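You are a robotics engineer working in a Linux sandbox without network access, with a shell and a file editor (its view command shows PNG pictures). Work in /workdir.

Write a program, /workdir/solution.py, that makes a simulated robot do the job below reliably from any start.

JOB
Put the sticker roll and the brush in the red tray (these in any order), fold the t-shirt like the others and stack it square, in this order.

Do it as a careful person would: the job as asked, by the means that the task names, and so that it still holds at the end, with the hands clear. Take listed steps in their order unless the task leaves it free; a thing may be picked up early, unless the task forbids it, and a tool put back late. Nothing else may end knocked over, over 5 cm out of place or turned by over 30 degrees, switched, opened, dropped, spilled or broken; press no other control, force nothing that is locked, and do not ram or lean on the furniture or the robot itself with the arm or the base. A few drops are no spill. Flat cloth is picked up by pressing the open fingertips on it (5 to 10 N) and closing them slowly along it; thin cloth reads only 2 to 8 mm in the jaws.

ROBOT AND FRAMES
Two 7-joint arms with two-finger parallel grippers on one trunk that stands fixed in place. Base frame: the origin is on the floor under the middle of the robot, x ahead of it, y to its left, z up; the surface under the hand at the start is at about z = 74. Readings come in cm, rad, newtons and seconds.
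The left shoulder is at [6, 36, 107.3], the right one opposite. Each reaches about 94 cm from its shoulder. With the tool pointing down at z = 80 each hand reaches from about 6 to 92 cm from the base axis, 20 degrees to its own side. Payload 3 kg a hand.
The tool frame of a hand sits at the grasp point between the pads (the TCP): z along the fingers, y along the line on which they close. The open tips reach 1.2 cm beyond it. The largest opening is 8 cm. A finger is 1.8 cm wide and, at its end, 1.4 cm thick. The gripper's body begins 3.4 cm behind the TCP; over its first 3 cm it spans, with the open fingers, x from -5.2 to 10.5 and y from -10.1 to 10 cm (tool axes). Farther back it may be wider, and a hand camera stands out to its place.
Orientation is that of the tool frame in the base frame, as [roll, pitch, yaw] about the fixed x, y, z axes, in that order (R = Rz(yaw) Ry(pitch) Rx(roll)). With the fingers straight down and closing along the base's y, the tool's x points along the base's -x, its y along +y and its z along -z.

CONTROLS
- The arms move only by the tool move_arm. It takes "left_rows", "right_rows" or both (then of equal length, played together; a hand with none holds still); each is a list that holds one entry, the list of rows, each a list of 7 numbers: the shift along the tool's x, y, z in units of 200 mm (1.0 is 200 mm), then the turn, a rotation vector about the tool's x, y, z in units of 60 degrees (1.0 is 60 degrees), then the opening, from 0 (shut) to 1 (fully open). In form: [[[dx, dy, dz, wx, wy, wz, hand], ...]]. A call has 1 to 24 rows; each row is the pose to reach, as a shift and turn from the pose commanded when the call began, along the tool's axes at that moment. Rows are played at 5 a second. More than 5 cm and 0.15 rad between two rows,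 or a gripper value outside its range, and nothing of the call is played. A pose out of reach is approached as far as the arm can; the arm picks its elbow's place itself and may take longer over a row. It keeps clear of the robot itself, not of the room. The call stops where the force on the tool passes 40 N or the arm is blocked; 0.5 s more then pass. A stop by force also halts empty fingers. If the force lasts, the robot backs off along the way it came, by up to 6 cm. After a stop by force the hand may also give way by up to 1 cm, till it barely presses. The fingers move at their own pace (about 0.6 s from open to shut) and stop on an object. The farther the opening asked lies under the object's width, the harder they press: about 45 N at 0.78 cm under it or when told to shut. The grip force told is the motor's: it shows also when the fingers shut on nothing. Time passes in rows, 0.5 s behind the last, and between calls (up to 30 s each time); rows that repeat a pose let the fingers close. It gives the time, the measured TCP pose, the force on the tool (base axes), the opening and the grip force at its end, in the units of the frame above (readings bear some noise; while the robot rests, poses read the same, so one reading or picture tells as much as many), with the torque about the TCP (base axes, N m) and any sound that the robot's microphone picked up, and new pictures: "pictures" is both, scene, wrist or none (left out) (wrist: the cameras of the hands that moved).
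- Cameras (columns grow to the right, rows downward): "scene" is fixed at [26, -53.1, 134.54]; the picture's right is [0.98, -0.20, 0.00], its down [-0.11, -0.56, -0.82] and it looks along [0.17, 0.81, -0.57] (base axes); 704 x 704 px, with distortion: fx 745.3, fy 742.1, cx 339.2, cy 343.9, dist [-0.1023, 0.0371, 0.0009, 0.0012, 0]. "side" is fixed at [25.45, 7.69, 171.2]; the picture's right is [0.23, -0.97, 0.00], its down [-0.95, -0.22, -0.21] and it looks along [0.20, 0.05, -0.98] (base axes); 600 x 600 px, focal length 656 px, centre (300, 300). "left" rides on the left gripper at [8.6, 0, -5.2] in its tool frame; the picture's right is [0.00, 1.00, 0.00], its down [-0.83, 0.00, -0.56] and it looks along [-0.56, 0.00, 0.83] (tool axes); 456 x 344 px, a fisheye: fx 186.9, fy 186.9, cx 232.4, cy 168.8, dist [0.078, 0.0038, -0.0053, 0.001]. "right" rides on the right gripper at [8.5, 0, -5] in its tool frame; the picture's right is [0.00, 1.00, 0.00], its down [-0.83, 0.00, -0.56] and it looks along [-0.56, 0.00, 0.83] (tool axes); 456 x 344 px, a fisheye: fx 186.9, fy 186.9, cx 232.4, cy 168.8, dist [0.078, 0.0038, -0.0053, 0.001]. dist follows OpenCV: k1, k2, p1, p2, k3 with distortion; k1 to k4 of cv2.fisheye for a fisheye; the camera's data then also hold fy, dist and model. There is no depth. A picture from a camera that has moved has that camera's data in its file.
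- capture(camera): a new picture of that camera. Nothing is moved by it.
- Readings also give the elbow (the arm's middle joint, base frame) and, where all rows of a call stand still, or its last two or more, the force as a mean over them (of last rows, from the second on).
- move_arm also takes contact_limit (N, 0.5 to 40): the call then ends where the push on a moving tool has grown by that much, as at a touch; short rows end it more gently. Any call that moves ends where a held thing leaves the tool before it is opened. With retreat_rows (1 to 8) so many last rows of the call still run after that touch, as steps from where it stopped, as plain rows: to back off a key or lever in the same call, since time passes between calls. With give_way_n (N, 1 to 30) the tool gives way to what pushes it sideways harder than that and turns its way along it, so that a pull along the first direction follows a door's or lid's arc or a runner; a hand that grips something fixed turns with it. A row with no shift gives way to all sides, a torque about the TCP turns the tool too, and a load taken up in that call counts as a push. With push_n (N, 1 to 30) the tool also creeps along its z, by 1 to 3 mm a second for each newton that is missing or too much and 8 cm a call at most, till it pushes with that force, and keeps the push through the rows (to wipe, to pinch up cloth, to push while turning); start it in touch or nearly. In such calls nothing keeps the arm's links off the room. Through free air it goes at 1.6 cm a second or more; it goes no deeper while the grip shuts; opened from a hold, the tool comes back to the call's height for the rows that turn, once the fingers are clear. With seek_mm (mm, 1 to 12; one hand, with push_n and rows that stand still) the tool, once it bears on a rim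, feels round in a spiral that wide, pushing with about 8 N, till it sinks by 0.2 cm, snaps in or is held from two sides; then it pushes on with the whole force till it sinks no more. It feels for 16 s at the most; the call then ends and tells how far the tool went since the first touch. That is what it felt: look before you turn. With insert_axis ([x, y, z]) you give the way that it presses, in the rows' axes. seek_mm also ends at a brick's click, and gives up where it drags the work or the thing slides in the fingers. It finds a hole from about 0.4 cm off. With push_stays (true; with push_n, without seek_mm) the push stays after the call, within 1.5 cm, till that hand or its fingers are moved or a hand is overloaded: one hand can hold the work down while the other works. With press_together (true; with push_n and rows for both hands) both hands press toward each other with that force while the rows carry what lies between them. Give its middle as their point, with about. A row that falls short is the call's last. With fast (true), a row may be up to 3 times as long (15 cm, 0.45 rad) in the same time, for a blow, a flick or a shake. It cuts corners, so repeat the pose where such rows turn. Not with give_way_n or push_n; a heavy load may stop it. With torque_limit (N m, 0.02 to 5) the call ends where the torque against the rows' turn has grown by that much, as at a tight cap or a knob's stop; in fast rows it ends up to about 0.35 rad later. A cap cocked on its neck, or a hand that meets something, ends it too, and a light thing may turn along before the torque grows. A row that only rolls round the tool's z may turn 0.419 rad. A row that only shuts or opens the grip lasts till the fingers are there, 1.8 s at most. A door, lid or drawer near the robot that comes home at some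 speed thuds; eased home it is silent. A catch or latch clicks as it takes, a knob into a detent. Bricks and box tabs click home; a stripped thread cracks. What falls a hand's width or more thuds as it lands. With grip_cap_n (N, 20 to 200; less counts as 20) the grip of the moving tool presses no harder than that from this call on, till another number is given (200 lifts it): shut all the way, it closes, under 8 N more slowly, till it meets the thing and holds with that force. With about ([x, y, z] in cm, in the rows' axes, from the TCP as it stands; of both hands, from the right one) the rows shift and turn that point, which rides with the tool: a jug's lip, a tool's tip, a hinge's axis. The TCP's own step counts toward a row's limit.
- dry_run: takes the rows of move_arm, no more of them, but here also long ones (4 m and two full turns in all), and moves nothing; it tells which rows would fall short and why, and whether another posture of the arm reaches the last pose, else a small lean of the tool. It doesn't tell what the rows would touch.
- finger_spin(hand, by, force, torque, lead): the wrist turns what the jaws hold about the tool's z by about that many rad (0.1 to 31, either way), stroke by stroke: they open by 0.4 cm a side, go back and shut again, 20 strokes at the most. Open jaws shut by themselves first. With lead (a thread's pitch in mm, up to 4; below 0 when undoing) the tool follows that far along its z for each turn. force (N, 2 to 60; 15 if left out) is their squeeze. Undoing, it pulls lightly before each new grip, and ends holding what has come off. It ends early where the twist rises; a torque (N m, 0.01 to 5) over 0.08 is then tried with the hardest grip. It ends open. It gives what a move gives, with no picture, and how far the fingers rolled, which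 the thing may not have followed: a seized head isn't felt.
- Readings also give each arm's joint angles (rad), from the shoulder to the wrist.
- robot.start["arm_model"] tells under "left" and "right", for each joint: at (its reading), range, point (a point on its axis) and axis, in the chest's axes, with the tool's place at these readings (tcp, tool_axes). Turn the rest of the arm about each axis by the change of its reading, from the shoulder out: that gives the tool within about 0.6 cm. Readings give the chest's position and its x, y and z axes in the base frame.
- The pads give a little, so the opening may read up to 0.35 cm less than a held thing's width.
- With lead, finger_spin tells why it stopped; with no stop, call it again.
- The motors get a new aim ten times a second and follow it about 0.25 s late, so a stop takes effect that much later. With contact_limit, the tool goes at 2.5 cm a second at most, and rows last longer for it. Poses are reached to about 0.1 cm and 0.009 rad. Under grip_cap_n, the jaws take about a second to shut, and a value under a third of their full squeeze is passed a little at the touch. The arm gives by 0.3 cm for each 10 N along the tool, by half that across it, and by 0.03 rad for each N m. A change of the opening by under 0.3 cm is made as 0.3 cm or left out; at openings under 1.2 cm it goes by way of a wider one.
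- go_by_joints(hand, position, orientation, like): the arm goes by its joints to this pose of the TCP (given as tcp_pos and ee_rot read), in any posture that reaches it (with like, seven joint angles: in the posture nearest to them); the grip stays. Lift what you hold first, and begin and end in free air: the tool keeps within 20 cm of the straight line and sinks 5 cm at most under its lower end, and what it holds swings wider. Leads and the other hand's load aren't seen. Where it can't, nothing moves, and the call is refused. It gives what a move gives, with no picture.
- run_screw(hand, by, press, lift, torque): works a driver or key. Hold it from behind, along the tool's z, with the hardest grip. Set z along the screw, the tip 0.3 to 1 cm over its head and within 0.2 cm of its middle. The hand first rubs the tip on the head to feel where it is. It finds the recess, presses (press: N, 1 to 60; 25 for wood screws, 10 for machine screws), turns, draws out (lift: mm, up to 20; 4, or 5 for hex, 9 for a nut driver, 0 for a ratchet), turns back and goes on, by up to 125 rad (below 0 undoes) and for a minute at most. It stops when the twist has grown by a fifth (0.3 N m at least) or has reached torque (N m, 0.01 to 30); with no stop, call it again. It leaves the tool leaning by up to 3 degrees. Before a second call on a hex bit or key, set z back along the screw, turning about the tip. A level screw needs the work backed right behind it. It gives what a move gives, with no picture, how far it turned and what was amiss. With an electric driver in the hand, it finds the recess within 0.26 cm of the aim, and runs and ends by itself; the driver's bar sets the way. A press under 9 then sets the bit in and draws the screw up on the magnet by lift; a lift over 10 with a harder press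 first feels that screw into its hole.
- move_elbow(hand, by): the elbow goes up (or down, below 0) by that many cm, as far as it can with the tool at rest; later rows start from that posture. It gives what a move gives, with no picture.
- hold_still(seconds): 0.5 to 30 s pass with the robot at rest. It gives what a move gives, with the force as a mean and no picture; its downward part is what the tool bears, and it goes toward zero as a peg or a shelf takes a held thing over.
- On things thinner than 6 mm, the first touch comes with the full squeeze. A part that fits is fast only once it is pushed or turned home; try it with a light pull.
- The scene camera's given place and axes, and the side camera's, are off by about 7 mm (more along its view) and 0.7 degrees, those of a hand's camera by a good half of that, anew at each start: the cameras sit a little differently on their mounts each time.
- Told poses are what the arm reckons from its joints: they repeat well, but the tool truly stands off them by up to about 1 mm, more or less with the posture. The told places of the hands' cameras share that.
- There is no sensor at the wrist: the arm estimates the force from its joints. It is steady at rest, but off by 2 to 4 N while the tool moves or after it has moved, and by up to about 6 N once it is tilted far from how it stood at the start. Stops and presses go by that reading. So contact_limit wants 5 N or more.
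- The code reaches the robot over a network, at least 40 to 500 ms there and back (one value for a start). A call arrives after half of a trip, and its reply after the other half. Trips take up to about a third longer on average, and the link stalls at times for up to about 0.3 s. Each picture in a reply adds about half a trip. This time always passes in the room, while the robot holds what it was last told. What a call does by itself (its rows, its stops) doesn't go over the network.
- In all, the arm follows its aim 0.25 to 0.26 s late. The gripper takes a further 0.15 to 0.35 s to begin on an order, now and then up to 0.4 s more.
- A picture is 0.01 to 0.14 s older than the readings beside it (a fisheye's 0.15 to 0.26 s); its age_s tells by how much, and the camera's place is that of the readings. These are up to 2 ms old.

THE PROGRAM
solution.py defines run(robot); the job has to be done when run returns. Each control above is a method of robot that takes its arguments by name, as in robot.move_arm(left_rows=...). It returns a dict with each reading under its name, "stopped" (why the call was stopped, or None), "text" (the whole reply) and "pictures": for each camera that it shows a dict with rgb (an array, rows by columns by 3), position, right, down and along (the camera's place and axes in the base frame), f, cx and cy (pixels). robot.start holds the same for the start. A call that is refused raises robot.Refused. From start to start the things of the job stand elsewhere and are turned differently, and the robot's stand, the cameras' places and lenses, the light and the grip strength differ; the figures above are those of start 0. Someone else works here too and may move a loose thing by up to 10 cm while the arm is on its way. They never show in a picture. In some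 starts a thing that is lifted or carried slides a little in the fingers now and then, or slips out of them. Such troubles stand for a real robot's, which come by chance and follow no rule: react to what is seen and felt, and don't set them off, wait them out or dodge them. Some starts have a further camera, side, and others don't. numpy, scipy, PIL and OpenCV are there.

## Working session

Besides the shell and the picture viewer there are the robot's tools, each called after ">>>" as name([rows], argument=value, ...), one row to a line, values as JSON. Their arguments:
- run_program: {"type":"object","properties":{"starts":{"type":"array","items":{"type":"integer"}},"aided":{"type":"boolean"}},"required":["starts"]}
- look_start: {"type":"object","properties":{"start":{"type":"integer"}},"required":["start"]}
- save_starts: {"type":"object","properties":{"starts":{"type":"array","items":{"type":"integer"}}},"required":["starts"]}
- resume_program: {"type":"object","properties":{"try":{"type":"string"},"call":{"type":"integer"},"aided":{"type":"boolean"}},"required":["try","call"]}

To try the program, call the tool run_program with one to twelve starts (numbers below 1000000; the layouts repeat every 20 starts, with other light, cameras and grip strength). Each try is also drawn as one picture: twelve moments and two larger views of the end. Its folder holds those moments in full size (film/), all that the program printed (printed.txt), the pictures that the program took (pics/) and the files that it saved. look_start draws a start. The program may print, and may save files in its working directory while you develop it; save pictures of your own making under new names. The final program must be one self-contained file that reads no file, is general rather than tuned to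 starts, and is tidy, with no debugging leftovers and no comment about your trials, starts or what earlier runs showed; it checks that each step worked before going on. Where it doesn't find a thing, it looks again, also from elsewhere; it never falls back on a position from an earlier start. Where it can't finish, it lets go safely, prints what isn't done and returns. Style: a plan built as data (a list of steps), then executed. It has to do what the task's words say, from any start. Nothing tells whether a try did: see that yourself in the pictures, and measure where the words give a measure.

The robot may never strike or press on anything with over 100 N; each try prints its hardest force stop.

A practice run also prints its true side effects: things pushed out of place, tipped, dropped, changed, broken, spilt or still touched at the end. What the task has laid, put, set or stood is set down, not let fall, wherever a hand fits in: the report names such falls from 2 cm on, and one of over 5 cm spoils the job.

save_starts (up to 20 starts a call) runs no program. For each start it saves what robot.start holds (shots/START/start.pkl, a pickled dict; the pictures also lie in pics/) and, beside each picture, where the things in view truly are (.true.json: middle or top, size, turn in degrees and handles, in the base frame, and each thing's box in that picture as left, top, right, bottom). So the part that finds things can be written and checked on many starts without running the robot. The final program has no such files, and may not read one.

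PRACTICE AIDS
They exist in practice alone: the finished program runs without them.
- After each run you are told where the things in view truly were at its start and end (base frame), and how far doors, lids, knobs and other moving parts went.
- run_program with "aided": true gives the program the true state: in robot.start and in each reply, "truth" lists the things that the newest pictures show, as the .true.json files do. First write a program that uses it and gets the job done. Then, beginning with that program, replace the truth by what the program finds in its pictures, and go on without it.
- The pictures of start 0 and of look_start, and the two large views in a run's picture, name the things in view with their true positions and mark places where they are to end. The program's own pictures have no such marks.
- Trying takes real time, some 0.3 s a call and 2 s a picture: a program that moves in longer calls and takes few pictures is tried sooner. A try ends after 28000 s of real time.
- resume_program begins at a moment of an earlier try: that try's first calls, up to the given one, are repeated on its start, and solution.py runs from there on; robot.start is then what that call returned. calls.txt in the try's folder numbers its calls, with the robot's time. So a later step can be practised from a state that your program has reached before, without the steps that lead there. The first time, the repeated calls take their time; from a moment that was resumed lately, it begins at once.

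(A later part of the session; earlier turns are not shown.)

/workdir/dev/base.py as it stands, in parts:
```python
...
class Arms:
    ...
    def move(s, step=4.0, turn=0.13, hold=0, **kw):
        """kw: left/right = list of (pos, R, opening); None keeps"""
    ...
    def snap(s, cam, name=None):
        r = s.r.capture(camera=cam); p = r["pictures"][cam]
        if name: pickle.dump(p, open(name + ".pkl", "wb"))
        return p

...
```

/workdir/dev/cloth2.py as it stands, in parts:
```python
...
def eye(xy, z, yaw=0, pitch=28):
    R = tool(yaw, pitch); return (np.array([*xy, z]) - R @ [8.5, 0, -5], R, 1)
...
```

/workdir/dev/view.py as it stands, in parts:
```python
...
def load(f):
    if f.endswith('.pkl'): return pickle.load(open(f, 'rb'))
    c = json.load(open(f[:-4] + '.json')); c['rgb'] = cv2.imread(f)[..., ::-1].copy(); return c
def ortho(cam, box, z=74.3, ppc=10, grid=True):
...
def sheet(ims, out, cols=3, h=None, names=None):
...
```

>>> run_program(starts=[0,6,3,1,2,8,17,10,11,13,19,15])

```text
start 0: the program ran to its end; ended at 117 s after 46 calls; force stops 0; side effects: none; picture: runs/009_start0/film.png
truly, at the start (base frame, cm): sticker roll middle [52.0, 18.7, 75.5], turned 73.0 degrees; red tray top [38.0, 28.0, 74.4], turned 90.0 degrees; brush middle [54.4, 41.2, 75.2], turned -155.0 degrees; teal t-shirt middle [55.9, -8.0, 74.2], its own corners (two of the hem, then the upper outer ends) [[29.9, -26.2, 74.2], [29.9, 10.2, 74.3], [68.6, 19.5, 74.3], [68.6, -35.4, 74.3]], the middle of its top edge [78.3, -8.0, 74.2], 100% lying open; red tray middle [38.0, 28.0, 75.5], turned -90.0 degrees; folded teal t-shirt middle [42.7, -47.9, 77.1], turned -90.0 degrees; folded teal t-shirt middle [43.6, -47.6, 75.0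], turned -92.0 degrees
truly, at the end (base frame, cm): sticker roll middle [52.0, 18.7, 75.5], turned 73.0 degrees; red tray top [38.0, 28.0, 74.4], turned 90.0 degrees; brush middle [54.4, 41.2, 75.2], turned -155.0 degrees; teal t-shirt middle [41.0, -50.3, 79.3], its own corners (two of the hem, then the upper outer ends) [[53.7, -50.6, 78.9], [51.3, -59.5, 77.4], [45.0, -45.6, 80.1], [43.5, -54.0, 78.6]], the middle of its top edge [51.5, -54.2, 78.8], 25% lying open; red tray middle [38.0, 28.0, 75.5], turned -90.0 degrees; folded teal t-shirt middle [42.7, -47.9, 77.1], turned -90.0 degrees; folded teal t-shirt middle [43.6, -47.6, 75.0], turned -92.0 degrees
 pinch r z75.52 w0.34 l z75.53 w0.36; held 0.36 0.34
 pinch r z75.47 w0.32 l z75.54 w0.38; held 0.38 0.32
two [30.3 -8. ] -1.1 20.0
 pinch l z75.81 w0.67 r z75.81 w0.76; dragged 20.6 H 27.0 held 0.4 0.73
pack [47.1 -8.6] -0.0 23.8 20.2 fill 0.92
 pinch r z75.73 w0.80; far 75.0 turn -180 -180 held 0.65
SHORT 113.2 None 3.0 [('right', [29.0, -48.0, 87.0], [28.5, -47.9, 90.0])] time_s: 113.2

start 6: the program ran to its end; ended at 108 s after 46 calls; force stops 0; side effects: none; picture: runs/009_start6/film.png
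truly, at the start (base frame, cm): sticker roll middle [53.6, 15.4, 75.5], turned 80.0 degrees; red tray top [38.0, 28.0, 74.4], turned 90.0 degrees; brush middle [62.7, 35.1, 75.2], turned -139.0 degrees; teal t-shirt middle [55.9, -8.0, 74.2], its own corners (two of the hem, then the upper outer ends) [[29.9, -26.2, 74.2], [29.9, 10.2, 74.3], [68.6, 19.5, 74.3], [68.6, -35.4, 74.3]], the middle of its top edge [78.3, -8.0, 74.2], 100% lying open; red tray middle [38.0, 28.0, 75.5], turned -90.0 degrees; box lid middle [86.0, 44.0, 84.2], turned -86.0 degrees
truly, at the end (base frame, cm): sticker roll middle [53.6, 15.4, 75.5], turned 80.0 degrees; red tray top [38.0, 28.0, 74.4], turned 90.0 degrees; brush middle [62.7, 35.1, 75.2], turned -139.0 degrees; teal t-shirt middle [44.0, -45.7, 79.4], its own corners (two of the hem, then the upper outer ends) [[56.4, -40.0, 78.3], [55.9, -51.1, 78.6], [48.2, -43.8, 80.0], [47.8, -51.4, 79.2]], the middle of its top edge [55.9, -47.7, 78.3], 26% lying open; red tray middle [38.0, 28.0, 75.5], turned -90.0 degrees; folded teal t-shirt middle [44.1, -44.3, 77.1], turned -89.0 degrees; folded teal t-shirt middle [45.0, -43.9, 75.0], turned -91.0 degrees
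 pinch r z75.58 w0.39 l z75.41 w0.39; held 0.39 0.39
 pinch r z75.49 w0.37 l z75.41 w0.37; held 0.37 0.36
two [30.2 -8. ] -0.7 20.1
 pinch l z75.73 w0.72 r z75.67 w0.41; dragged 20.0 H 27.0 held 0.47 0.37
pack [48.  -8.6] 0.0 24.8 20.5 fill 0.89
 pinch r z76.01 w0.65; far 68.0 turn -179 -179 held 0.36
SHORT 103.8 None 10.1 [('right', [34.2, -44.4, 80.9], [29.7, -44.5, 89.9])] time_s: 103.8

start 3: the program ran to its end; ended at 121 s after 55 calls; force stops 0; side effects: none; picture: runs/009_start3/film.png
truly, at the start (base frame, cm): sticker roll middle [58.1, 14.9, 75.5], turned 82.0 degrees; red tray top [43.0, 18.0, 74.4], turned 90.0 degrees; brush middle [74.8, 15.4, 75.2], turned -83.0 degrees; teal t-shirt middle [60.9, -18.0, 74.2], its own corners (two of the hem, then the upper outer ends) [[34.9, -36.2, 74.2], [34.9, 0.2, 74.3], [73.6, 9.5, 74.3], [73.6, -45.5, 74.3]], the middle of its top edge [83.3, -18.0, 74.2], 100% lying open; red tray middle [43.0, 18.0, 75.5], turned -90.0 degrees; folded teal t-shirt middle [46.3, -50.6, 77.1], turned -92.0 degrees; folded teal t-shirt middle [47.2, -50.4, 75.0], turned -94.0 degrees
truly, at the end (base frame, cm): sticker roll middle [58.1, 14.9, 75.5], turned 82.0 degrees; red tray top [43.0, 18.0, 74.4], turned 90.0 degrees; brush middle [74.8, 15.4, 75.2], turned -83.0 degrees; teal t-shirt middle [46.3, -54.5, 79.2], its own corners (two of the hem, then the upper outer ends) [[60.4, -50.8, 77.0], [53.6, -67.1, 75.1], [51.5, -53.3, 80.5], [48.5, -59.3, 78.8]], the middle of its top edge [57.6, -57.3, 78.9], 26% lying open; red tray middle [43.0, 18.0, 75.5], turned -90.0 degrees; folded teal t-shirt middle [46.0, -50.4, 77.1], turned -93.0 degrees; folded teal t-shirt middle [47.2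, -50.4, 75.0], turned -94.0 degrees
 pinch r z75.43 w0.36 l z75.48 w0.39; held 0.37 0.36
 pinch r z75.41 w0.39 l z75.47 w0.48; held 0.48 0.39
two [ 34.6 -15.8] 0.5 21.0
 pinch l z75.68 w0.22 r z75.64 w0.42; dragged 19.7 H 27.0 held 0.22 0.42
pack [ 53.3 -16.8] 3.6 24.9 21.0 fill 0.90
 pinch l z76.24 w0.70 r z75.92 w0.66; held 0.7 0.65
pack [ 57.5 -15.7] 186.9 24.3 23.8 fill 0.85
 pinch r z75.55 w0.44; far 70.0 turn -187 -187 held 0.42

start 1: the program ran to its end; ended at 104 s after 45 calls; force stops 0; side effects: none; picture: runs/009_start1/film.png
truly, at the start (base frame, cm): sticker roll middle [58.7, 4.5, 75.5], turned 97.0 degrees; red tray top [43.0, 13.0, 74.4], turned 90.0 degrees; brush middle [59.5, 21.5, 75.2], turned -55.0 degrees; teal t-shirt middle [60.9, -23.0, 74.2], its own corners (two of the hem, then the upper outer ends) [[34.9, -41.2, 74.2], [34.9, -4.8, 74.3], [73.6, 4.5, 74.3], [73.6, -50.5, 74.3]], the middle of its top edge [83.3, -23.0, 74.2], 100% lying open; box lid middle [91.0, 29.0, 84.2], turned -86.0 degrees; red tray middle [43.0, 13.0, 75.5], turned -90.0 degrees; shoe box middle [91.0, 29.0, 79.8], turned -86.0 degrees
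truly, at the end (base frame, cm): sticker roll middle [58.7, 4.5, 75.5], turned 97.0 degrees; red tray top [43.0, 13.0, 74.4], turned 90.0 degrees; brush middle [59.5, 21.5, 75.2], turned -55.0 degrees; teal t-shirt middle [46.5, -61.6, 79.8], its own corners (two of the hem, then the upper outer ends) [[59.8, -56.6, 80.1], [59.7, -69.0, 79.4], [49.1, -57.7, 81.5], [47.1, -67.2, 80.9]], the middle of its top edge [57.8, -60.9, 78.8], 24% lying open; red tray middle [43.0, 13.0, 75.5], turned -90.0 degrees; folded teal t-shirt middle [48.6, -61.2, 77.1], turned -97.0 degrees; folded teal t-shirt middle [49.5, -61.6, 75.0], turned -100.0 degrees
 pinch r z75.44 w0.49 l z75.46 w0.35; held 0.36 0.47
 pinch r z75.43 w0.41 l z75.47 w0.38; held 0.37 0.4
two [ 33.4 -15.3] 0.2 20.8
 pinch l z75.64 w0.43 r z75.59 w0.34; dragged 18.9 H 27.0 held 0.42 0.34
pack [ 52.4 -15.1] 1.4 25.8 20.9 fill 0.89
 pinch r z75.82 w0.55; held 0.49

start 2: the program ran to its end; ended at 99 s after 44 calls; force stops 0; side effects: none; picture: runs/009_start2/film.png
truly, at the start (base frame, cm): sticker roll middle [59.9, 9.0, 75.5], turned 88.0 degrees; red tray top [43.0, 13.0, 74.4], turned 90.0 degrees; brush middle [64.0, 18.9, 75.2], turned 26.0 degrees; teal t-shirt middle [60.9, -23.0, 74.2], its own corners (two of the hem, then the upper outer ends) [[34.9, -41.2, 74.2], [34.9, -4.8, 74.3], [73.6, 4.5, 74.3], [73.6, -50.5, 74.3]], the middle of its top edge [83.3, -23.0, 74.2], 100% lying open; red tray middle [43.0, 13.0, 75.5], turned -90.0 degrees; box lid middle [91.0, 29.0, 84.2], turned -86.0 degrees
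truly, at the end (base frame, cm): sticker roll middle [59.9, 9.0, 75.5], turned 88.0 degrees; red tray top [43.0, 13.0, 74.4], turned 90.0 degrees; brush middle [64.0, 18.9, 75.2], turned 26.0 degrees; teal t-shirt middle [52.4, -57.4, 77.9], its own corners (two of the hem, then the upper outer ends) [[62.6, -48.4, 74.5], [57.2, -65.2, 78.7], [49.9, -52.5, 74.6], [57.5, -50.2, 75.3]], the middle of its top edge [60.5, -44.1, 74.5], 27% lying open; red tray middle [43.0, 13.0, 75.5], turned -90.0 degrees; folded teal t-shirt middle [52.0, -66.7, 77.1], turned -95.0 degrees; folded teal t-shirt middle [52.9, -66.2, 75.0], turned -99.0 degrees; magazine file middle [89.0, -89.0, 89.5], turned -90.0 degrees
 pinch r z75.48 w0.36 l z75.48 w0.40; held 0.4 0.36
 pinch r z75.50 w0.50 l z75.47 w0.36; held 0.36 0.43
two [ 33.9 -14.2] -2.7 19.7
SHORT 52.6 None 13.5 [('left', [39.0, -3.9, 90.8], [36.3, -6.8, 89.2]), ('right', [46.7, -18.7, 96.4], [35.6, -21.7, 89.2])] time_s: 52.6
 pinch l z75.69 w0.25 r z75.66 w0.32; dragged 16.9 H 23.6 held 0.25 0.32
SHORT 74.1 stopped in row 11 (left hand): the arm was blocked; the commanded pose is now the measured one 12.2 [('left', [50.4, 8.6, 93.0], [42.0, 16.9, 96.2]), ('right', [63.8, -17.6, 96.8], [62.1, -15.1, 101.6])] time_s: 74.1
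pack [ 54.3 -15.8] -1.4 24.3 21.6 fill 0.92
SHORT 77.3 stopped in row 6 (left hand): the arm was blocked (hand on the other arm); the commanded pose is now the measured one 0.5 [('right', [54.8, -5.5, 93.2], [54.5, -5.0, 93.2])] time_s: 77.3
 pinch r z76.11 w0.43; far 54.0 turn -6 -6 held 0.43

start 8: the program ran to its end; ended at 150 s after 63 calls; force stops 0; side effects: none; picture: runs/009_start8/film.png
truly, at the start (base frame, cm): sticker roll middle [64.2, 17.0, 75.5], turned 45.0 degrees; red tray top [43.0, 18.0, 74.4], turned 90.0 degrees; brush middle [65.8, 30.6, 75.2], turned -131.0 degrees; teal t-shirt middle [60.9, -18.0, 74.2], its own corners (two of the hem, then the upper outer ends) [[34.9, -36.2, 74.2], [34.9, 0.2, 74.3], [73.6, 9.5, 74.3], [73.6, -45.4, 74.3]], the middle of its top edge [83.3, -18.0, 74.2], 100% lying open; red tray middle [43.0, 18.0, 75.5], turned -90.0 degrees; box lid middle [91.0, 34.0, 84.2], turned -86.0 degrees; folded teal t-shirt middle [53.6, -58.3, 77.1], turned -87.0 degrees; folded teal t-shirt middle [54.6, -57.6, 75.0], turned -89.0 degrees; shoe box middle [91.0, 34.0, 79.8], turned -86.0 degrees
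truly, at the end (base frame, cm): sticker roll middle [64.2, 17.0, 75.5], turned 45.0 degrees; red tray top [43.0, 18.0, 74.4], turned 90.0 degrees; brush middle [65.8, 30.6, 75.2], turned -131.0 degrees; teal t-shirt middle [51.4, -49.8, 77.7], its own corners (two of the hem, then the upper outer ends) [[61.6, -55.4, 78.3], [58.9, -40.1, 75.8], [55.3, -44.7, 75.4], [46.8, -42.1, 75.3]], the middle of its top edge [56.4, -36.2, 74.2], 32% lying open; red tray middle [43.0, 18.0, 75.5], turned -90.0 degrees; folded teal t-shirt middle [53.6, -58.3, 77.1], turned -87.0 degrees; folded teal t-shirt middle [54.6, -57.6, 75.0], turned -89.0 degrees; magazine file middle [89.0, -84.0, 89.5], turned -90.0 degrees
 pinch r z75.54 w0.34 l z75.45 w0.37; held 0.37 0.35
 pinch r z75.53 w0.49 l z75.46 w0.31; held 0.31 0.46
two [ 34.7 -14.7] -1.1 20.1
 pinch l z75.70 w0.75 r z75.70 w0.33; dragged 19.8 H 27.0 held 0.44 0.33
pack [ 52.9 -15.4] 0.0 25.0 20.5 fill 0.91
SHORT 88.5 None 13.4 [('left', [42.8, -0.7, 88.5], [43.0, -6.4, 76.4]), ('right', [61.0, -7.4, 87.6], [60.4, -6.4, 76.4])] time_s: 88.5
 pinch l z82.68 w0.00 r z81.80 w0.00;SHORT 97.3 None 8.4 [('left', [42.7, -3.9, 84.2], [43.0, -6.9, 76.4]), ('right', [60.7, -8.5, 81.5], [60.4, -6.9, 76.4])] time_s: 97.3
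 pinch l z77.45 w0.00 r z76.04 w0.00;SHORT 107.0 None 3.0 [('left', [43.1, -7.4, 78.5], [43.0, -7.4, 76.4]), ('right', [60.7, -9.6, 78.4], [60.4, -7.4, 76.4])] time_s: 107.0
 pinch l z75.97 w0.85 r z75.73 w1.01;SHORT 114.4 None 17.9 [('left', [43.1, -9.8, 76.7], [43.0, -27.8, 77.1]), ('right', [60.6, -12.8, 75.8], [60.4, -27.8, 77.1])] time_s: 114.4
 held 0.84 1.01
SHORT 118.1 None 8.3 [('left', [42.9, -12.4, 77.6], [43.0, -14.4, 85.7]), ('right', [60.6, -16.4, 76.6], [60.5, -17.3, 84.8])] time_s: 118.1
pack [ 52.2 -19. ] -7.6 24.9 19.8 fill 0.88
 pinch r z75.96 w0.46; far 54.0 turn 10 10 held 0.47

start 17: the program ran to its end; ended at 141 s after 64 calls; force stops 0; side effects: none; picture: runs/009_start17/film.png
truly, at the start (base frame, cm): sticker roll middle [60.1, 15.4, 75.5], turned 63.0 degrees; red tray top [43.0, 23.0, 74.4], turned 90.0 degrees; brush middle [62.5, 25.3, 75.2], turned 26.0 degrees; teal t-shirt middle [60.9, -13.0, 74.2], its own corners (two of the hem, then the upper outer ends) [[34.9, -31.2, 74.2], [34.9, 5.2, 74.3], [73.6, 14.5, 74.3], [73.6, -40.4, 74.3]], the middle of its top edge [83.3, -13.0, 74.2], 100% lying open; red tray middle [43.0, 23.0, 75.5], turned -90.0 degrees; folded teal t-shirt middle [57.2, -55.8, 77.1], turned -66.0 degrees; folded teal t-shirt middle [57.9, -54.9, 75.0], turned -68.0 degrees; box lid middle [91.0, 39.0, 84.2], turned -86.0 degrees; shoe box middle [91.0, 39.0, 79.8], turned -86.0 degrees
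truly, at the end (base frame, cm): sticker roll middle [60.1, 15.4, 75.5], turned 63.0 degrees; red tray top [43.0, 23.0, 74.4], turned 90.0 degrees; brush middle [62.5, 25.3, 75.2], turned 26.0 degrees; teal t-shirt middle [57.1, -57.3, 79.2], its own corners (two of the hem, then the upper outer ends) [[70.6, -57.6, 78.7], [68.3, -48.4, 79.5], [60.0, -64.1, 78.7], [56.7, -50.1, 79.1]], the middle of its top edge [68.1, -53.0, 78.3], 27% lying open; red tray middle [43.0, 23.0, 75.5], turned -90.0 degrees; folded teal t-shirt middle [57.2, -55.8, 77.1], turned -66.0 degrees; folded teal t-shirt middle [57.9, -54.9, 75.0], turned -68.0 degrees; magazine file middle [89.0, -79.0, 89.5], turned -90.0 degrees
 pinch r z75.58 w0.33 l z75.52 w0.26; held 0.26 0.33
 pinch r z75.49 w0.30 l z75.54 w0.36; held 0.36 0.3
two [ 34.6 -12.8] -0.5 20.5
 pinch l z75.76 w0.43 r z75.62 w0.63; dragged 19.9 H 27.0 held 0.4 0.63
pack [ 51.6 -14.4] 0.6 24.7 20.8 fill 0.89
SHORT 81.1 None 13.9 [('left', [41.7, 1.2, 88.7], [41.7, -5.3, 76.4]), ('right', [59.5, -6.0, 87.6], [58.9, -5.1, 76.4])] time_s: 81.1
 pinch l z84.95 w0.00 r z80.55 w0.00;SHORT 89.4 None 11.0 [('left', [41.8, -1.7, 86.6], [41.7, -5.8, 76.4]), ('right', [59.3, -7.7, 81.5], [58.9, -5.6, 76.4])] time_s: 89.4
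 pinch l z81.75 w0.00 r z76.19 w0.76;SHORT 96.5 None 1.2 [('left', [41.7, -4.7, 83.0], [41.7, -4.8, 84.2])] time_s: 96.5
SHORT 97.7 None 3.3 [('left', [41.8, -5.9, 79.7], [41.8, -6.3, 76.4])] time_s: 97.7
 pinch l z77.47 w5.38;SHORT 102.6 stopped in row 2 (left hand): the arm was blocked (arm near the other arm); the commanded pose is now the measured one 20.3 [('left', [41.7, -6.4, 77.6], [42.0, -26.6, 77.1]), ('right', [59.4, -10.5, 76.4], [59.1, -26.5, 77.1])] time_s: 102.6
 held 0.26 0.69
pack [ 51.6 -15.4] -3.2 24.4 20.1 fill 0.89
 pinch r z75.96 w0.66; far 70.0 turn 27 27 held 0.46

start 10: the program ran to its end; ended at 122 s after 56 calls; force stops 0; side effects: none; picture: runs/009_start10/film.png
truly, at the start (base frame, cm): sticker roll middle [42.2, 23.0, 75.5], turned 29.0 degrees; red tray top [48.8, 38.5, 74.4], turned 79.0 degrees; brush middle [63.7, 34.6, 75.2], turned 157.0 degrees; teal t-shirt middle [60.9, -8.0, 74.2], its own corners (two of the hem, then the upper outer ends) [[34.9, -26.2, 74.2], [34.9, 10.2, 74.3], [73.6, 19.5, 74.3], [73.6, -35.5, 74.3]], the middle of its top edge [83.3, -8.0, 74.2], 100% lying open; red tray middle [48.8, 38.5, 75.5], turned -101.0 degrees
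truly, at the end (base frame, cm): sticker roll middle [42.2, 23.0, 75.5], turned 29.0 degrees; red tray top [48.8, 38.5, 74.4], turned 79.0 degrees; brush middle [63.7, 34.6, 75.2], turned 157.0 degrees; teal t-shirt middle [53.3, -50.7, 79.7], its own corners (two of the hem, then the upper outer ends) [[63.5, -47.0, 78.8], [63.1, -54.5, 78.9], [57.2, -44.1, 80.5], [57.0, -54.6, 78.7]], the middle of its top edge [63.3, -52.4, 78.3], 23% lying open; folded teal t-shirt middle [57.0, -50.0, 77.1], turned -90.0 degrees; folded teal t-shirt middle [57.9, -49.6, 75.0], turned -92.0 degrees; red tray middle [48.8, 38.5, 75.5], turned -101.0 degrees; magazine file middle [89.0, -74.0, 89.5], turned -90.0 degrees
 pinch r z75.69 w0.38 l z75.53 w0.41; held 0.41 0.36
 pinch r z75.45 w0.28 l z75.59 w0.33; held 0.32 0.25
two [33.9 -8.5] -0.7 21.1
 pinch l z75.71 w0.40 r z75.66 w0.29; dragged 18.7 H 27.0 held 0.4 0.26
pack [51.1 -8.6] -0.0 24.2 21.2 fill 0.94
 pinch l z76.09 w0.78 r z75.94 w0.78; held 0.74 0.68
pack [54. -9.] 180.0 25.5 22.3 fill 0.87
 pinch r z76.02 w1.05; held 0.97

start 11: the program ran to its end; ended at 121 s after 46 calls; force stops 0; side effects: none; picture: runs/009_start11/film.png
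truly, at the start (base frame, cm): sticker roll middle [51.6, 15.4, 75.5], turned 71.0 degrees; red tray top [33.0, 23.0, 74.4], turned 90.0 degrees; brush middle [48.0, 24.9, 75.2], turned -17.0 degrees; teal t-shirt middle [50.9, -13.0, 74.2], its own corners (two of the hem, then the upper outer ends) [[24.9, -31.2, 74.2], [24.9, 5.2, 74.3], [63.6, 14.5, 74.3], [63.6, -40.4, 74.3]], the middle of its top edge [73.3, -13.0, 74.2], 100% lying open; red tray middle [33.0, 23.0, 75.5], turned -90.0 degrees; box lid middle [81.0, 39.0, 84.2], turned -86.0 degrees; shoe box middle [81.0, 39.0, 79.8], turned -86.0 degrees
truly, at the end (base frame, cm): sticker roll middle [51.6, 15.4, 75.5], turned 71.0 degrees; red tray top [33.0, 23.0, 74.4], turned 90.0 degrees; brush middle [48.0, 24.9, 75.2], turned -17.0 degrees; teal t-shirt middle [37.1, -52.5, 80.0], its own corners (two of the hem, then the upper outer ends) [[49.9, -47.5, 78.8], [45.7, -51.0, 79.8], [38.4, -49.9, 80.4], [43.0, -44.2, 78.2]], the middle of its top edge [46.3, -51.1, 79.8], 22% lying open; folded teal t-shirt middle [37.3, -52.9, 77.1], turned -84.0 degrees; red tray middle [33.0, 23.0, 75.5], turned -90.0 degrees; folded teal t-shirt middle [38.5, -52.0, 75.0], turned -87.0 degrees
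 pinch r z75.47 w0.42 l z75.47 w0.38; held 0.38 0.38
 pinch r z75.46 w0.38 l z75.47 w0.38; held 0.38 0.38
two [ 25.1 -12.9] -0.7 20.0
 pinch l z75.86 w0.59 r z75.61 w0.24; dragged 9.1 H 19 held 0.45 0.24
pack [ 44.7 -12.7] 182.2 24.6 19.6 fill 0.91
 pinch r z75.80 w0.80; held 0.73

start 13: the program ran to its end; ended at 127 s after 51 calls; force stops 0; side effects: none; picture: runs/009_start13/film.png
truly, at the start (base frame, cm): sticker roll middle [49.3, 17.8, 75.5], turned 119.0 degrees; red tray top [33.0, 23.0, 74.4], turned 90.0 degrees; brush middle [49.6, 35.6, 75.2], turned 87.0 degrees; teal t-shirt middle [50.9, -13.0, 74.2], its own corners (two of the hem, then the upper outer ends) [[24.9, -31.2, 74.2], [24.9, 5.2, 74.3], [63.6, 14.5, 74.3], [63.6, -40.4, 74.3]], the middle of its top edge [73.3, -13.0, 74.2], 100% lying open; box lid middle [81.0, 39.0, 84.2], turned -86.0 degrees; shoe box middle [81.0, 39.0, 79.8], turned -86.0 degrees; red tray middle [33.0, 23.0, 75.5], turned -90.0 degrees
truly, at the end (base frame, cm): sticker roll middle [49.3, 17.8, 75.5], turned 119.0 degrees; red tray top [33.0, 23.0, 74.4], turned 90.0 degrees; brush middle [49.6, 35.6, 75.2], turned 87.0 degrees; teal t-shirt middle [45.4, -55.9, 79.5], its own corners (two of the hem, then the upper outer ends) [[55.3, -54.2, 79.5], [56.6, -59.4, 79.1], [47.5, -49.8, 80.4], [41.8, -55.9, 78.9]], the middle of its top edge [57.9, -54.9, 78.3], 25% lying open; red tray middle [33.0, 23.0, 75.5], turned -90.0 degrees; folded teal t-shirt middle [46.5, -56.7, 77.1], turned -81.0 degrees; magazine file middle [79.0, -79.0, 89.5], turned -90.0 degrees; box lid middle [81.0, 39.0, 84.2], turned -86.0 degrees
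 pinch r z75.47 w0.36 l z75.48 w0.47; held 0.46 0.34
 pinch r z75.51 w0.33 l z75.55 w0.30; held 0.3 0.33
two [ 24.7 -11. ] -1.9 18.7
 pinch l z75.79 w0.25 r z75.65 w0.12; dragged 5.6 H 19 held 0.25 0.11
pack [ 42.5 -11.4] 182.5 24.9 19.6 fill 0.89
pack [42.2 -9.4] 15.3 25.0 19.3 fill 0.91
 pinch r z76.08 w0.69; far 47.0 turn -7 -7 held 0.68

start 19: the program ran to its end; ended at 105 s after 45 calls; force stops 0; side effects: none; picture: runs/009_start19/film.png
truly, at the start (base frame, cm): sticker roll middle [49.4, 16.4, 75.5], turned 40.0 degrees; red tray top [33.0, 23.0, 74.4], turned 90.0 degrees; brush middle [60.6, 23.5, 75.2], turned 156.0 degrees; teal t-shirt middle [50.9, -13.0, 74.2], its own corners (two of the hem, then the upper outer ends) [[24.9, -31.2, 74.2], [24.9, 5.2, 74.3], [63.6, 14.5, 74.3], [63.6, -40.4, 74.3]], the middle of its top edge [73.3, -13.0, 74.2], 100% lying open; box lid middle [81.0, 39.0, 84.2], turned -86.0 degrees; shoe box middle [81.0, 39.0, 79.8], turned -86.0 degrees; red tray middle [33.0, 23.0, 75.5], turned -90.0 degrees
truly, at the end (base frame, cm): sticker roll middle [49.4, 16.4, 75.5], turned 40.0 degrees; red tray top [33.0, 23.0, 74.4], turned 90.0 degrees; brush middle [60.6, 23.5, 75.2], turned 156.0 degrees; teal t-shirt middle [38.2, -55.2, 79.4], its own corners (two of the hem, then the upper outer ends) [[48.6, -53.7, 79.1], [47.5, -60.5, 79.2], [41.7, -49.4, 79.9], [39.3, -54.4, 78.6]], the middle of its top edge [50.9, -56.3, 78.3], 25% lying open; red tray middle [33.0, 23.0, 75.5], turned -90.0 degrees; folded teal t-shirt middle [39.3, -52.9, 77.1], turned -80.0 degrees; folded teal t-shirt middle [40.4, -51.5, 75.0], turned -82.0 degrees
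 pinch r z75.43 w0.40 l z75.44 w0.38; held 0.38 0.38
 pinch r z75.47 w0.42 l z75.45 w0.53; held 0.53 0.42
two [ 24.4 -13. ] 0.3 20.0
 pinch l z75.65 w0.30 r z75.60 w0.35; dragged 7.7 H 19 held 0.3 0.35
pack [ 44.  -12.9] 181.7 26.0 20.5 fill 0.89
 pinch r z75.51 w0.48; far 56.0 turn -171 -171 held 0.43

start 15: the program ran to its end; ended at 96 s after 44 calls; force stops 0; side effects: none; picture: runs/009_start15/film.png
truly, at the start (base frame, cm): sticker roll middle [51.8, 13.8, 75.5], turned 76.0 degrees; red tray top [33.0, 18.0, 74.4], turned 90.0 degrees; brush middle [49.1, 23.6, 75.2], turned -79.0 degrees; teal t-shirt middle [50.9, -18.0, 74.2], its own corners (two of the hem, then the upper outer ends) [[24.9, -36.2, 74.2], [24.9, 0.2, 74.3], [63.6, 9.5, 74.3], [63.6, -45.4, 74.3]], the middle of its top edge [73.3, -18.0, 74.2], 100% lying open; box lid middle [81.0, 34.0, 84.2], turned -86.0 degrees; shoe box middle [81.0, 34.0, 79.8], turned -86.0 degrees; red tray middle [33.0, 18.0, 75.5], turned -90.0 degrees
truly, at the end (base frame, cm): sticker roll middle [51.8, 13.8, 75.5], turned 76.0 degrees; red tray top [33.0, 18.0, 74.4], turned 90.0 degrees; brush middle [49.1, 23.6, 75.2], turned -79.0 degrees; teal t-shirt middle [40.3, -58.6, 79.1], its own corners (two of the hem, then the upper outer ends) [[29.1, -62.6, 79.1], [29.2, -52.2, 78.8], [37.8, -55.8, 78.7], [41.8, -71.2, 79.1]], the middle of its top edge [28.9, -56.3, 78.8], 27% lying open; red tray middle [33.0, 18.0, 75.5], turned -90.0 degrees; folded teal t-shirt middle [39.9, -60.7, 77.1], turned -99.0 degrees; folded teal t-shirt middle [41.1, -60.6, 75.0], turned -101.0 degrees; magazine file middle [79.0, -84.0, 89.5], turned -90.0 degrees; box lid middle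 [81.0, 34.0, 84.2], turned -86.0 degrees
 pinch r z75.46 w0.41 l z75.47 w0.44; held 0.41 0.41
 pinch r z75.43 w0.48 l z75.44 w0.44; held 0.41 0.26
two [ 24.9 -15.9] -1.1 21.5
 pinch l z75.80 w0.22 r z75.66 w0.44; dragged 9.8 H 19 held 0.22 0.41
pack [ 46.1 -16.1] 179.0 23.9 22.3 fill 0.89
 pinch r z76.07 w0.30; far 46.0 turn -7 -7 held 0.26
```

```bash
cd /workdir; cat > dev/grid.py <<'E'
import sys; sys.path.insert(0,'/workdir/dev')
from view import *
# grid.py batch per_row h names : one group of tiles per try, cropped round the cloth
batch, per, h, pats = sys.argv[1], int(sys.argv[2]), int(sys.argv[3]), sys.argv[4].split(',')
runs = sum([sorted(glob.glob('/workdir/runs/'+b+('*' if '_' not in b else '')), key=lambda r:int(r.split('start')[1].split('_')[0])) for b in batch.split(',')],[])
ims=[];names=[]
for run in runs:
    s=run.split('start')[1]
    for n in pats:
        fs=sorted(glob.glob(run+'/'+n+'.pkl'))
        if not fs: im=np.zeros((h,h,3),'u1')
        else:
            c=load(fs[-1]); p=np.array(c['position']); n=os.path.basename(fs[-1])[:-4]
            if '_o' in n or '_p' in n:
                r=31 if n[0]=='a' else 20
                im=ortho(c,(p[0]-r-1,p[0]+r-1,p[1]-r,p[1]+r),z=78.5 if '_p' in n else 74.8)
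            else:
                im=np.clip(255*(c['rgb']/255.)**.75,0,255).astype('u1')[:,56:400]
        ims.append(im); names.append(s+' '+n)
sheet(ims,'/workdir/v/a.jpg',per*len(pats),h,names)
E
python3 dev/grid.py 009 2 250 a2_o,d1_o,d2_o,f_p
```

```text
(no output)
```

View /workdir/v/a.jpg

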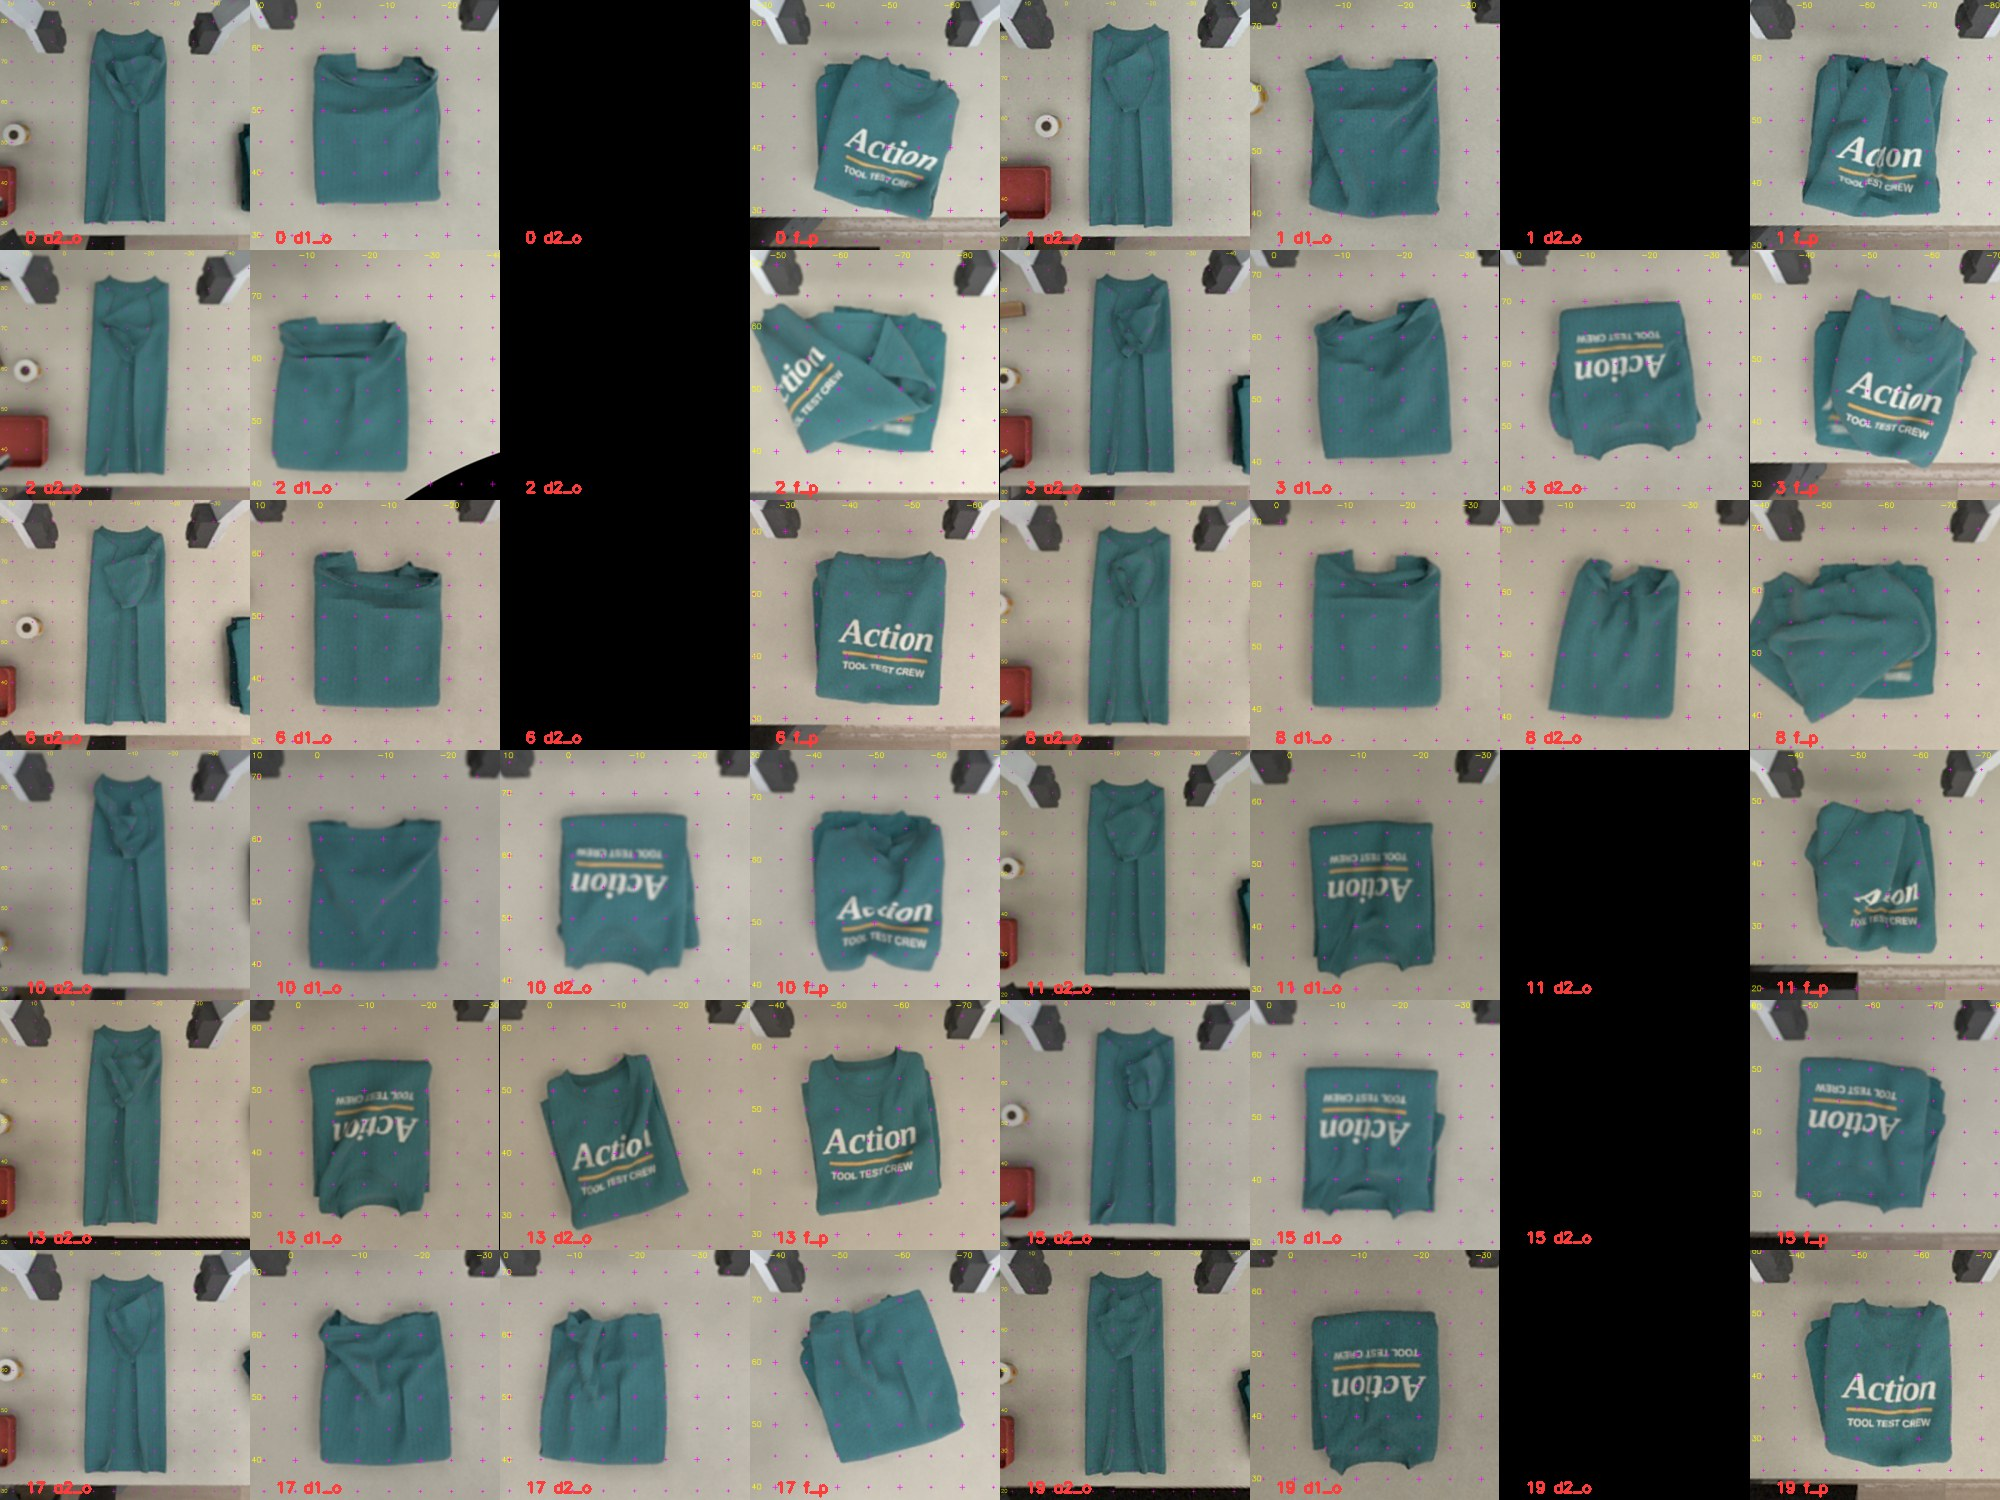

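```bash
cd /workdir; python3 dev/grid.py 009_start6,009_start0,009_start19,009_start13 1 480 a2_o,d1_o,e2r,f_p; python3 - <<'E'
import json,glob
seen=set()
for s in (17,10,8,16):
  for f in glob.glob(f'/workdir/shots/{s}/pics/*.true.json'):
    for o in json.load(open(f))['things']:
        if o['name'] not in seen and 'teal t' not in o['name'][:6]: seen.add(o['name']); print(o)
E
```

```text
{'name': 'sticker roll', 'centre': [60.1, 15.4, 75.5], 'size': [5.2, 5.2, 3.0], 'yaw': 63.0, 'tilt': 0, 'foot_top_z': [74.0, 77.0], 'box': [188, 246, 223, 284]}
{'name': 'red tray', 'top': [43.0, 23.0, 74.4], 'size': [15.6, 10.6], 'yaw': 90.0}
{'name': 'brush', 'centre': [62.5, 25.3, 75.2], 'size': [8.5, 3.4, 2.4], 'yaw': 26.0, 'tilt': 0, 'foot_top_z': [74.0, 76.4], 'box': [115, 254, 168, 301]}
{'name': 'folded teal t-shirt', 'centre': [57.2, -55.8, 77.1], 'size': [21.5, 24.4, 2.1], 'yaw': -66.0, 'tilt': 0, 'foot_top_z': [76.1, 78.1], 'box': [516, 95, 600, 162]}
{'name': 'box lid', 'centre': [91.0, 39.0, 84.2], 'size': [31.9, 19.9, 3.6], 'yaw': -86.0, 'tilt': 0, 'foot_top_z': [82.4, 86.0], 'box': [0, 37, 100, 195]}
{'name': 'shoe box', 'centre': [91.0, 39.0, 79.8], 'size': [31.1, 19.1, 11.6], 'yaw': -86.0, 'tilt': 0, 'foot_top_z': [74.0, 85.6], 'box': [0, 147, 113, 226]}
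```

View /workdir/v/a.jpg

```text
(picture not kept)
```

```bash
cd /workdir; cat > dev/e9.py <<'E'
def run(robot):
    A = Arms(robot); s = robot.start
    print(s["left_tcp_pos"], s["right_tcp_pos"], np.round(s["left_ee_rot"], 2), np.round(s["right_ee_rot"], 2))
    A.move(step=4.5, turn=.14, left=eye((58, 20), 120), right=eye((52, -48), 118)); A.snap("left", "L1"); A.snap("right", "R1")
    A.move(step=4.5, turn=.14, left=eye((44, 12), 108, -100), right=eye((46, -36), 112, 120)); A.snap("left", "L2"); A.snap("right", "R2")
    A.move(step=4.5, turn=.14, left=eye((40, 20), 104, 0), right=eye((57, -20), 120)); A.snap("left", "L3"); A.snap("right", "R3")
E
cat dev/base.py dev/vis.py dev/cloth2.py dev/e9.py > solution.py; python3 - <<'E'
import pickle
for s in range(20):
    d=pickle.load(open(f'/workdir/shots/{s}/start.pkl','rb')); print(s,d['left_tcp_pos'],d['right_tcp_pos'],d['right_ee_rot'],d['left_gripper_width'])
print([k for k in d]); print({k:v for k,v in d['pictures']['left'].items() if k!='rgb'})
E
```

```text
0 [39.73, 36.31, 99.66] [54.83, -12.23, 99.05] [-3.142, 0.0, -3.142] 8.0
1 [60.4, 29.94, 105.51] [63.42, -25.79, 103.34] [3.141, -0.002, 3.142] 8.0
2 [56.42, 16.91, 104.92] [60.51, -24.28, 99.2] [-3.142, 0.0, 3.141] 7.99
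3 [45.76, 27.32, 100.2] [53.59, -18.14, 104.24] [3.141, 0.0, -3.141] 8.01
4 [60.22, 25.19, 103.65] [51.42, -24.11, 103.2] [-3.141, 0.0, 3.141] 8.0
5 [64.83, 25.8, 106.7] [46.62, -21.38, 107.75] [-3.142, 0.0, -3.14] 8.0
6 [48.3, 30.45, 103.34] [56.62, -9.86, 104.17] [-3.14, 0.002, -3.14] 8.0
7 [41.41, 30.79, 102.16] [60.81, -16.76, 100.6] [-3.141, 0.0, -3.142] 8.0
8 [55.22, 36.83, 102.23] [65.45, -23.71, 99.37] [-3.142, 0.002, 3.142] 8.0
9 [51.48, 28.81, 107.44] [67.22, -18.33, 105.92] [-3.142, 0.0, 3.142] 8.0
10 [40.97, 35.9, 98.33] [60.52, -3.11, 106.47] [-3.141, 0.0, -3.141] 8.0
11 [50.3, 27.52, 99.88] [53.35, -14.34, 97.22] [-3.141, 0.0, -3.14] 8.01
12 [59.54, 25.44, 104.76] [61.07, -29.01, 103.07] [-3.141, 0.0, -3.14] 7.99
13 [55.52, 35.15, 105.6] [54.22, -14.37, 98.34] [3.142, 0.0, -3.14] 8.0
14 [61.9, 21.16, 102.75] [51.89, -19.23, 98.88] [-3.141, 0.0, -3.14] 7.99
15 [60.51, 31.62, 103.07] [51.72, -13.67, 107.42] [-3.142, 0.001, -3.141] 7.99
16 [63.53, 26.89, 104.9] [59.38, -30.12, 97.61] [3.141, 0.0, -3.142] 8.01
17 [53.44, 36.15, 99.16] [63.78, -23.25, 97.9] [3.14, 0.0, 3.141] 7.99
18 [60.83, 29.6, 106.15] [54.57, -29.4, 101.91] [3.142, 0.002, -3.141] 8.0
19 [56.7, 39.31, 107.44] [47.86, -7.69, 100.49] [-3.142, -0.002, -3.14] 8.0
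['stopped', 'text', 'time_s', 'left_tcp_pos', 'left_ee_rot', 'left_contact_force', 'left_wrist_torque', 'left_gripper_width', 'left_gripper_force', 'left_joint angles', 'left_elbow', 'right_tcp_pos', 'right_ee_rot', 'right_contact_force', 'right_wrist_torque', 'right_gripper_width', 'right_gripper_force', 'right_joint angles', 'right_elbow', 'chest position', 'chest axes', 'pictures', 'arm_model']
{'position': array([ 48.12,  39.46, 112.69]), 'right': array([-4.0e-04,  1.0e+00,  1.5e-03]), 'down': array([ 8.269e-01, -6.000e-04,  5.624e-01]), 'along': array([ 0.5624,  0.0015, -0.8269]), 'f': 186.9, 'cx': 232.4, 'cy': 168.8, 'fy': 186.9, 'dist': array([ 0.078 ,  0.0038, -0.0053,  0.001 ]), 'model': 'fisheye', 'age_s': 0.218}
```

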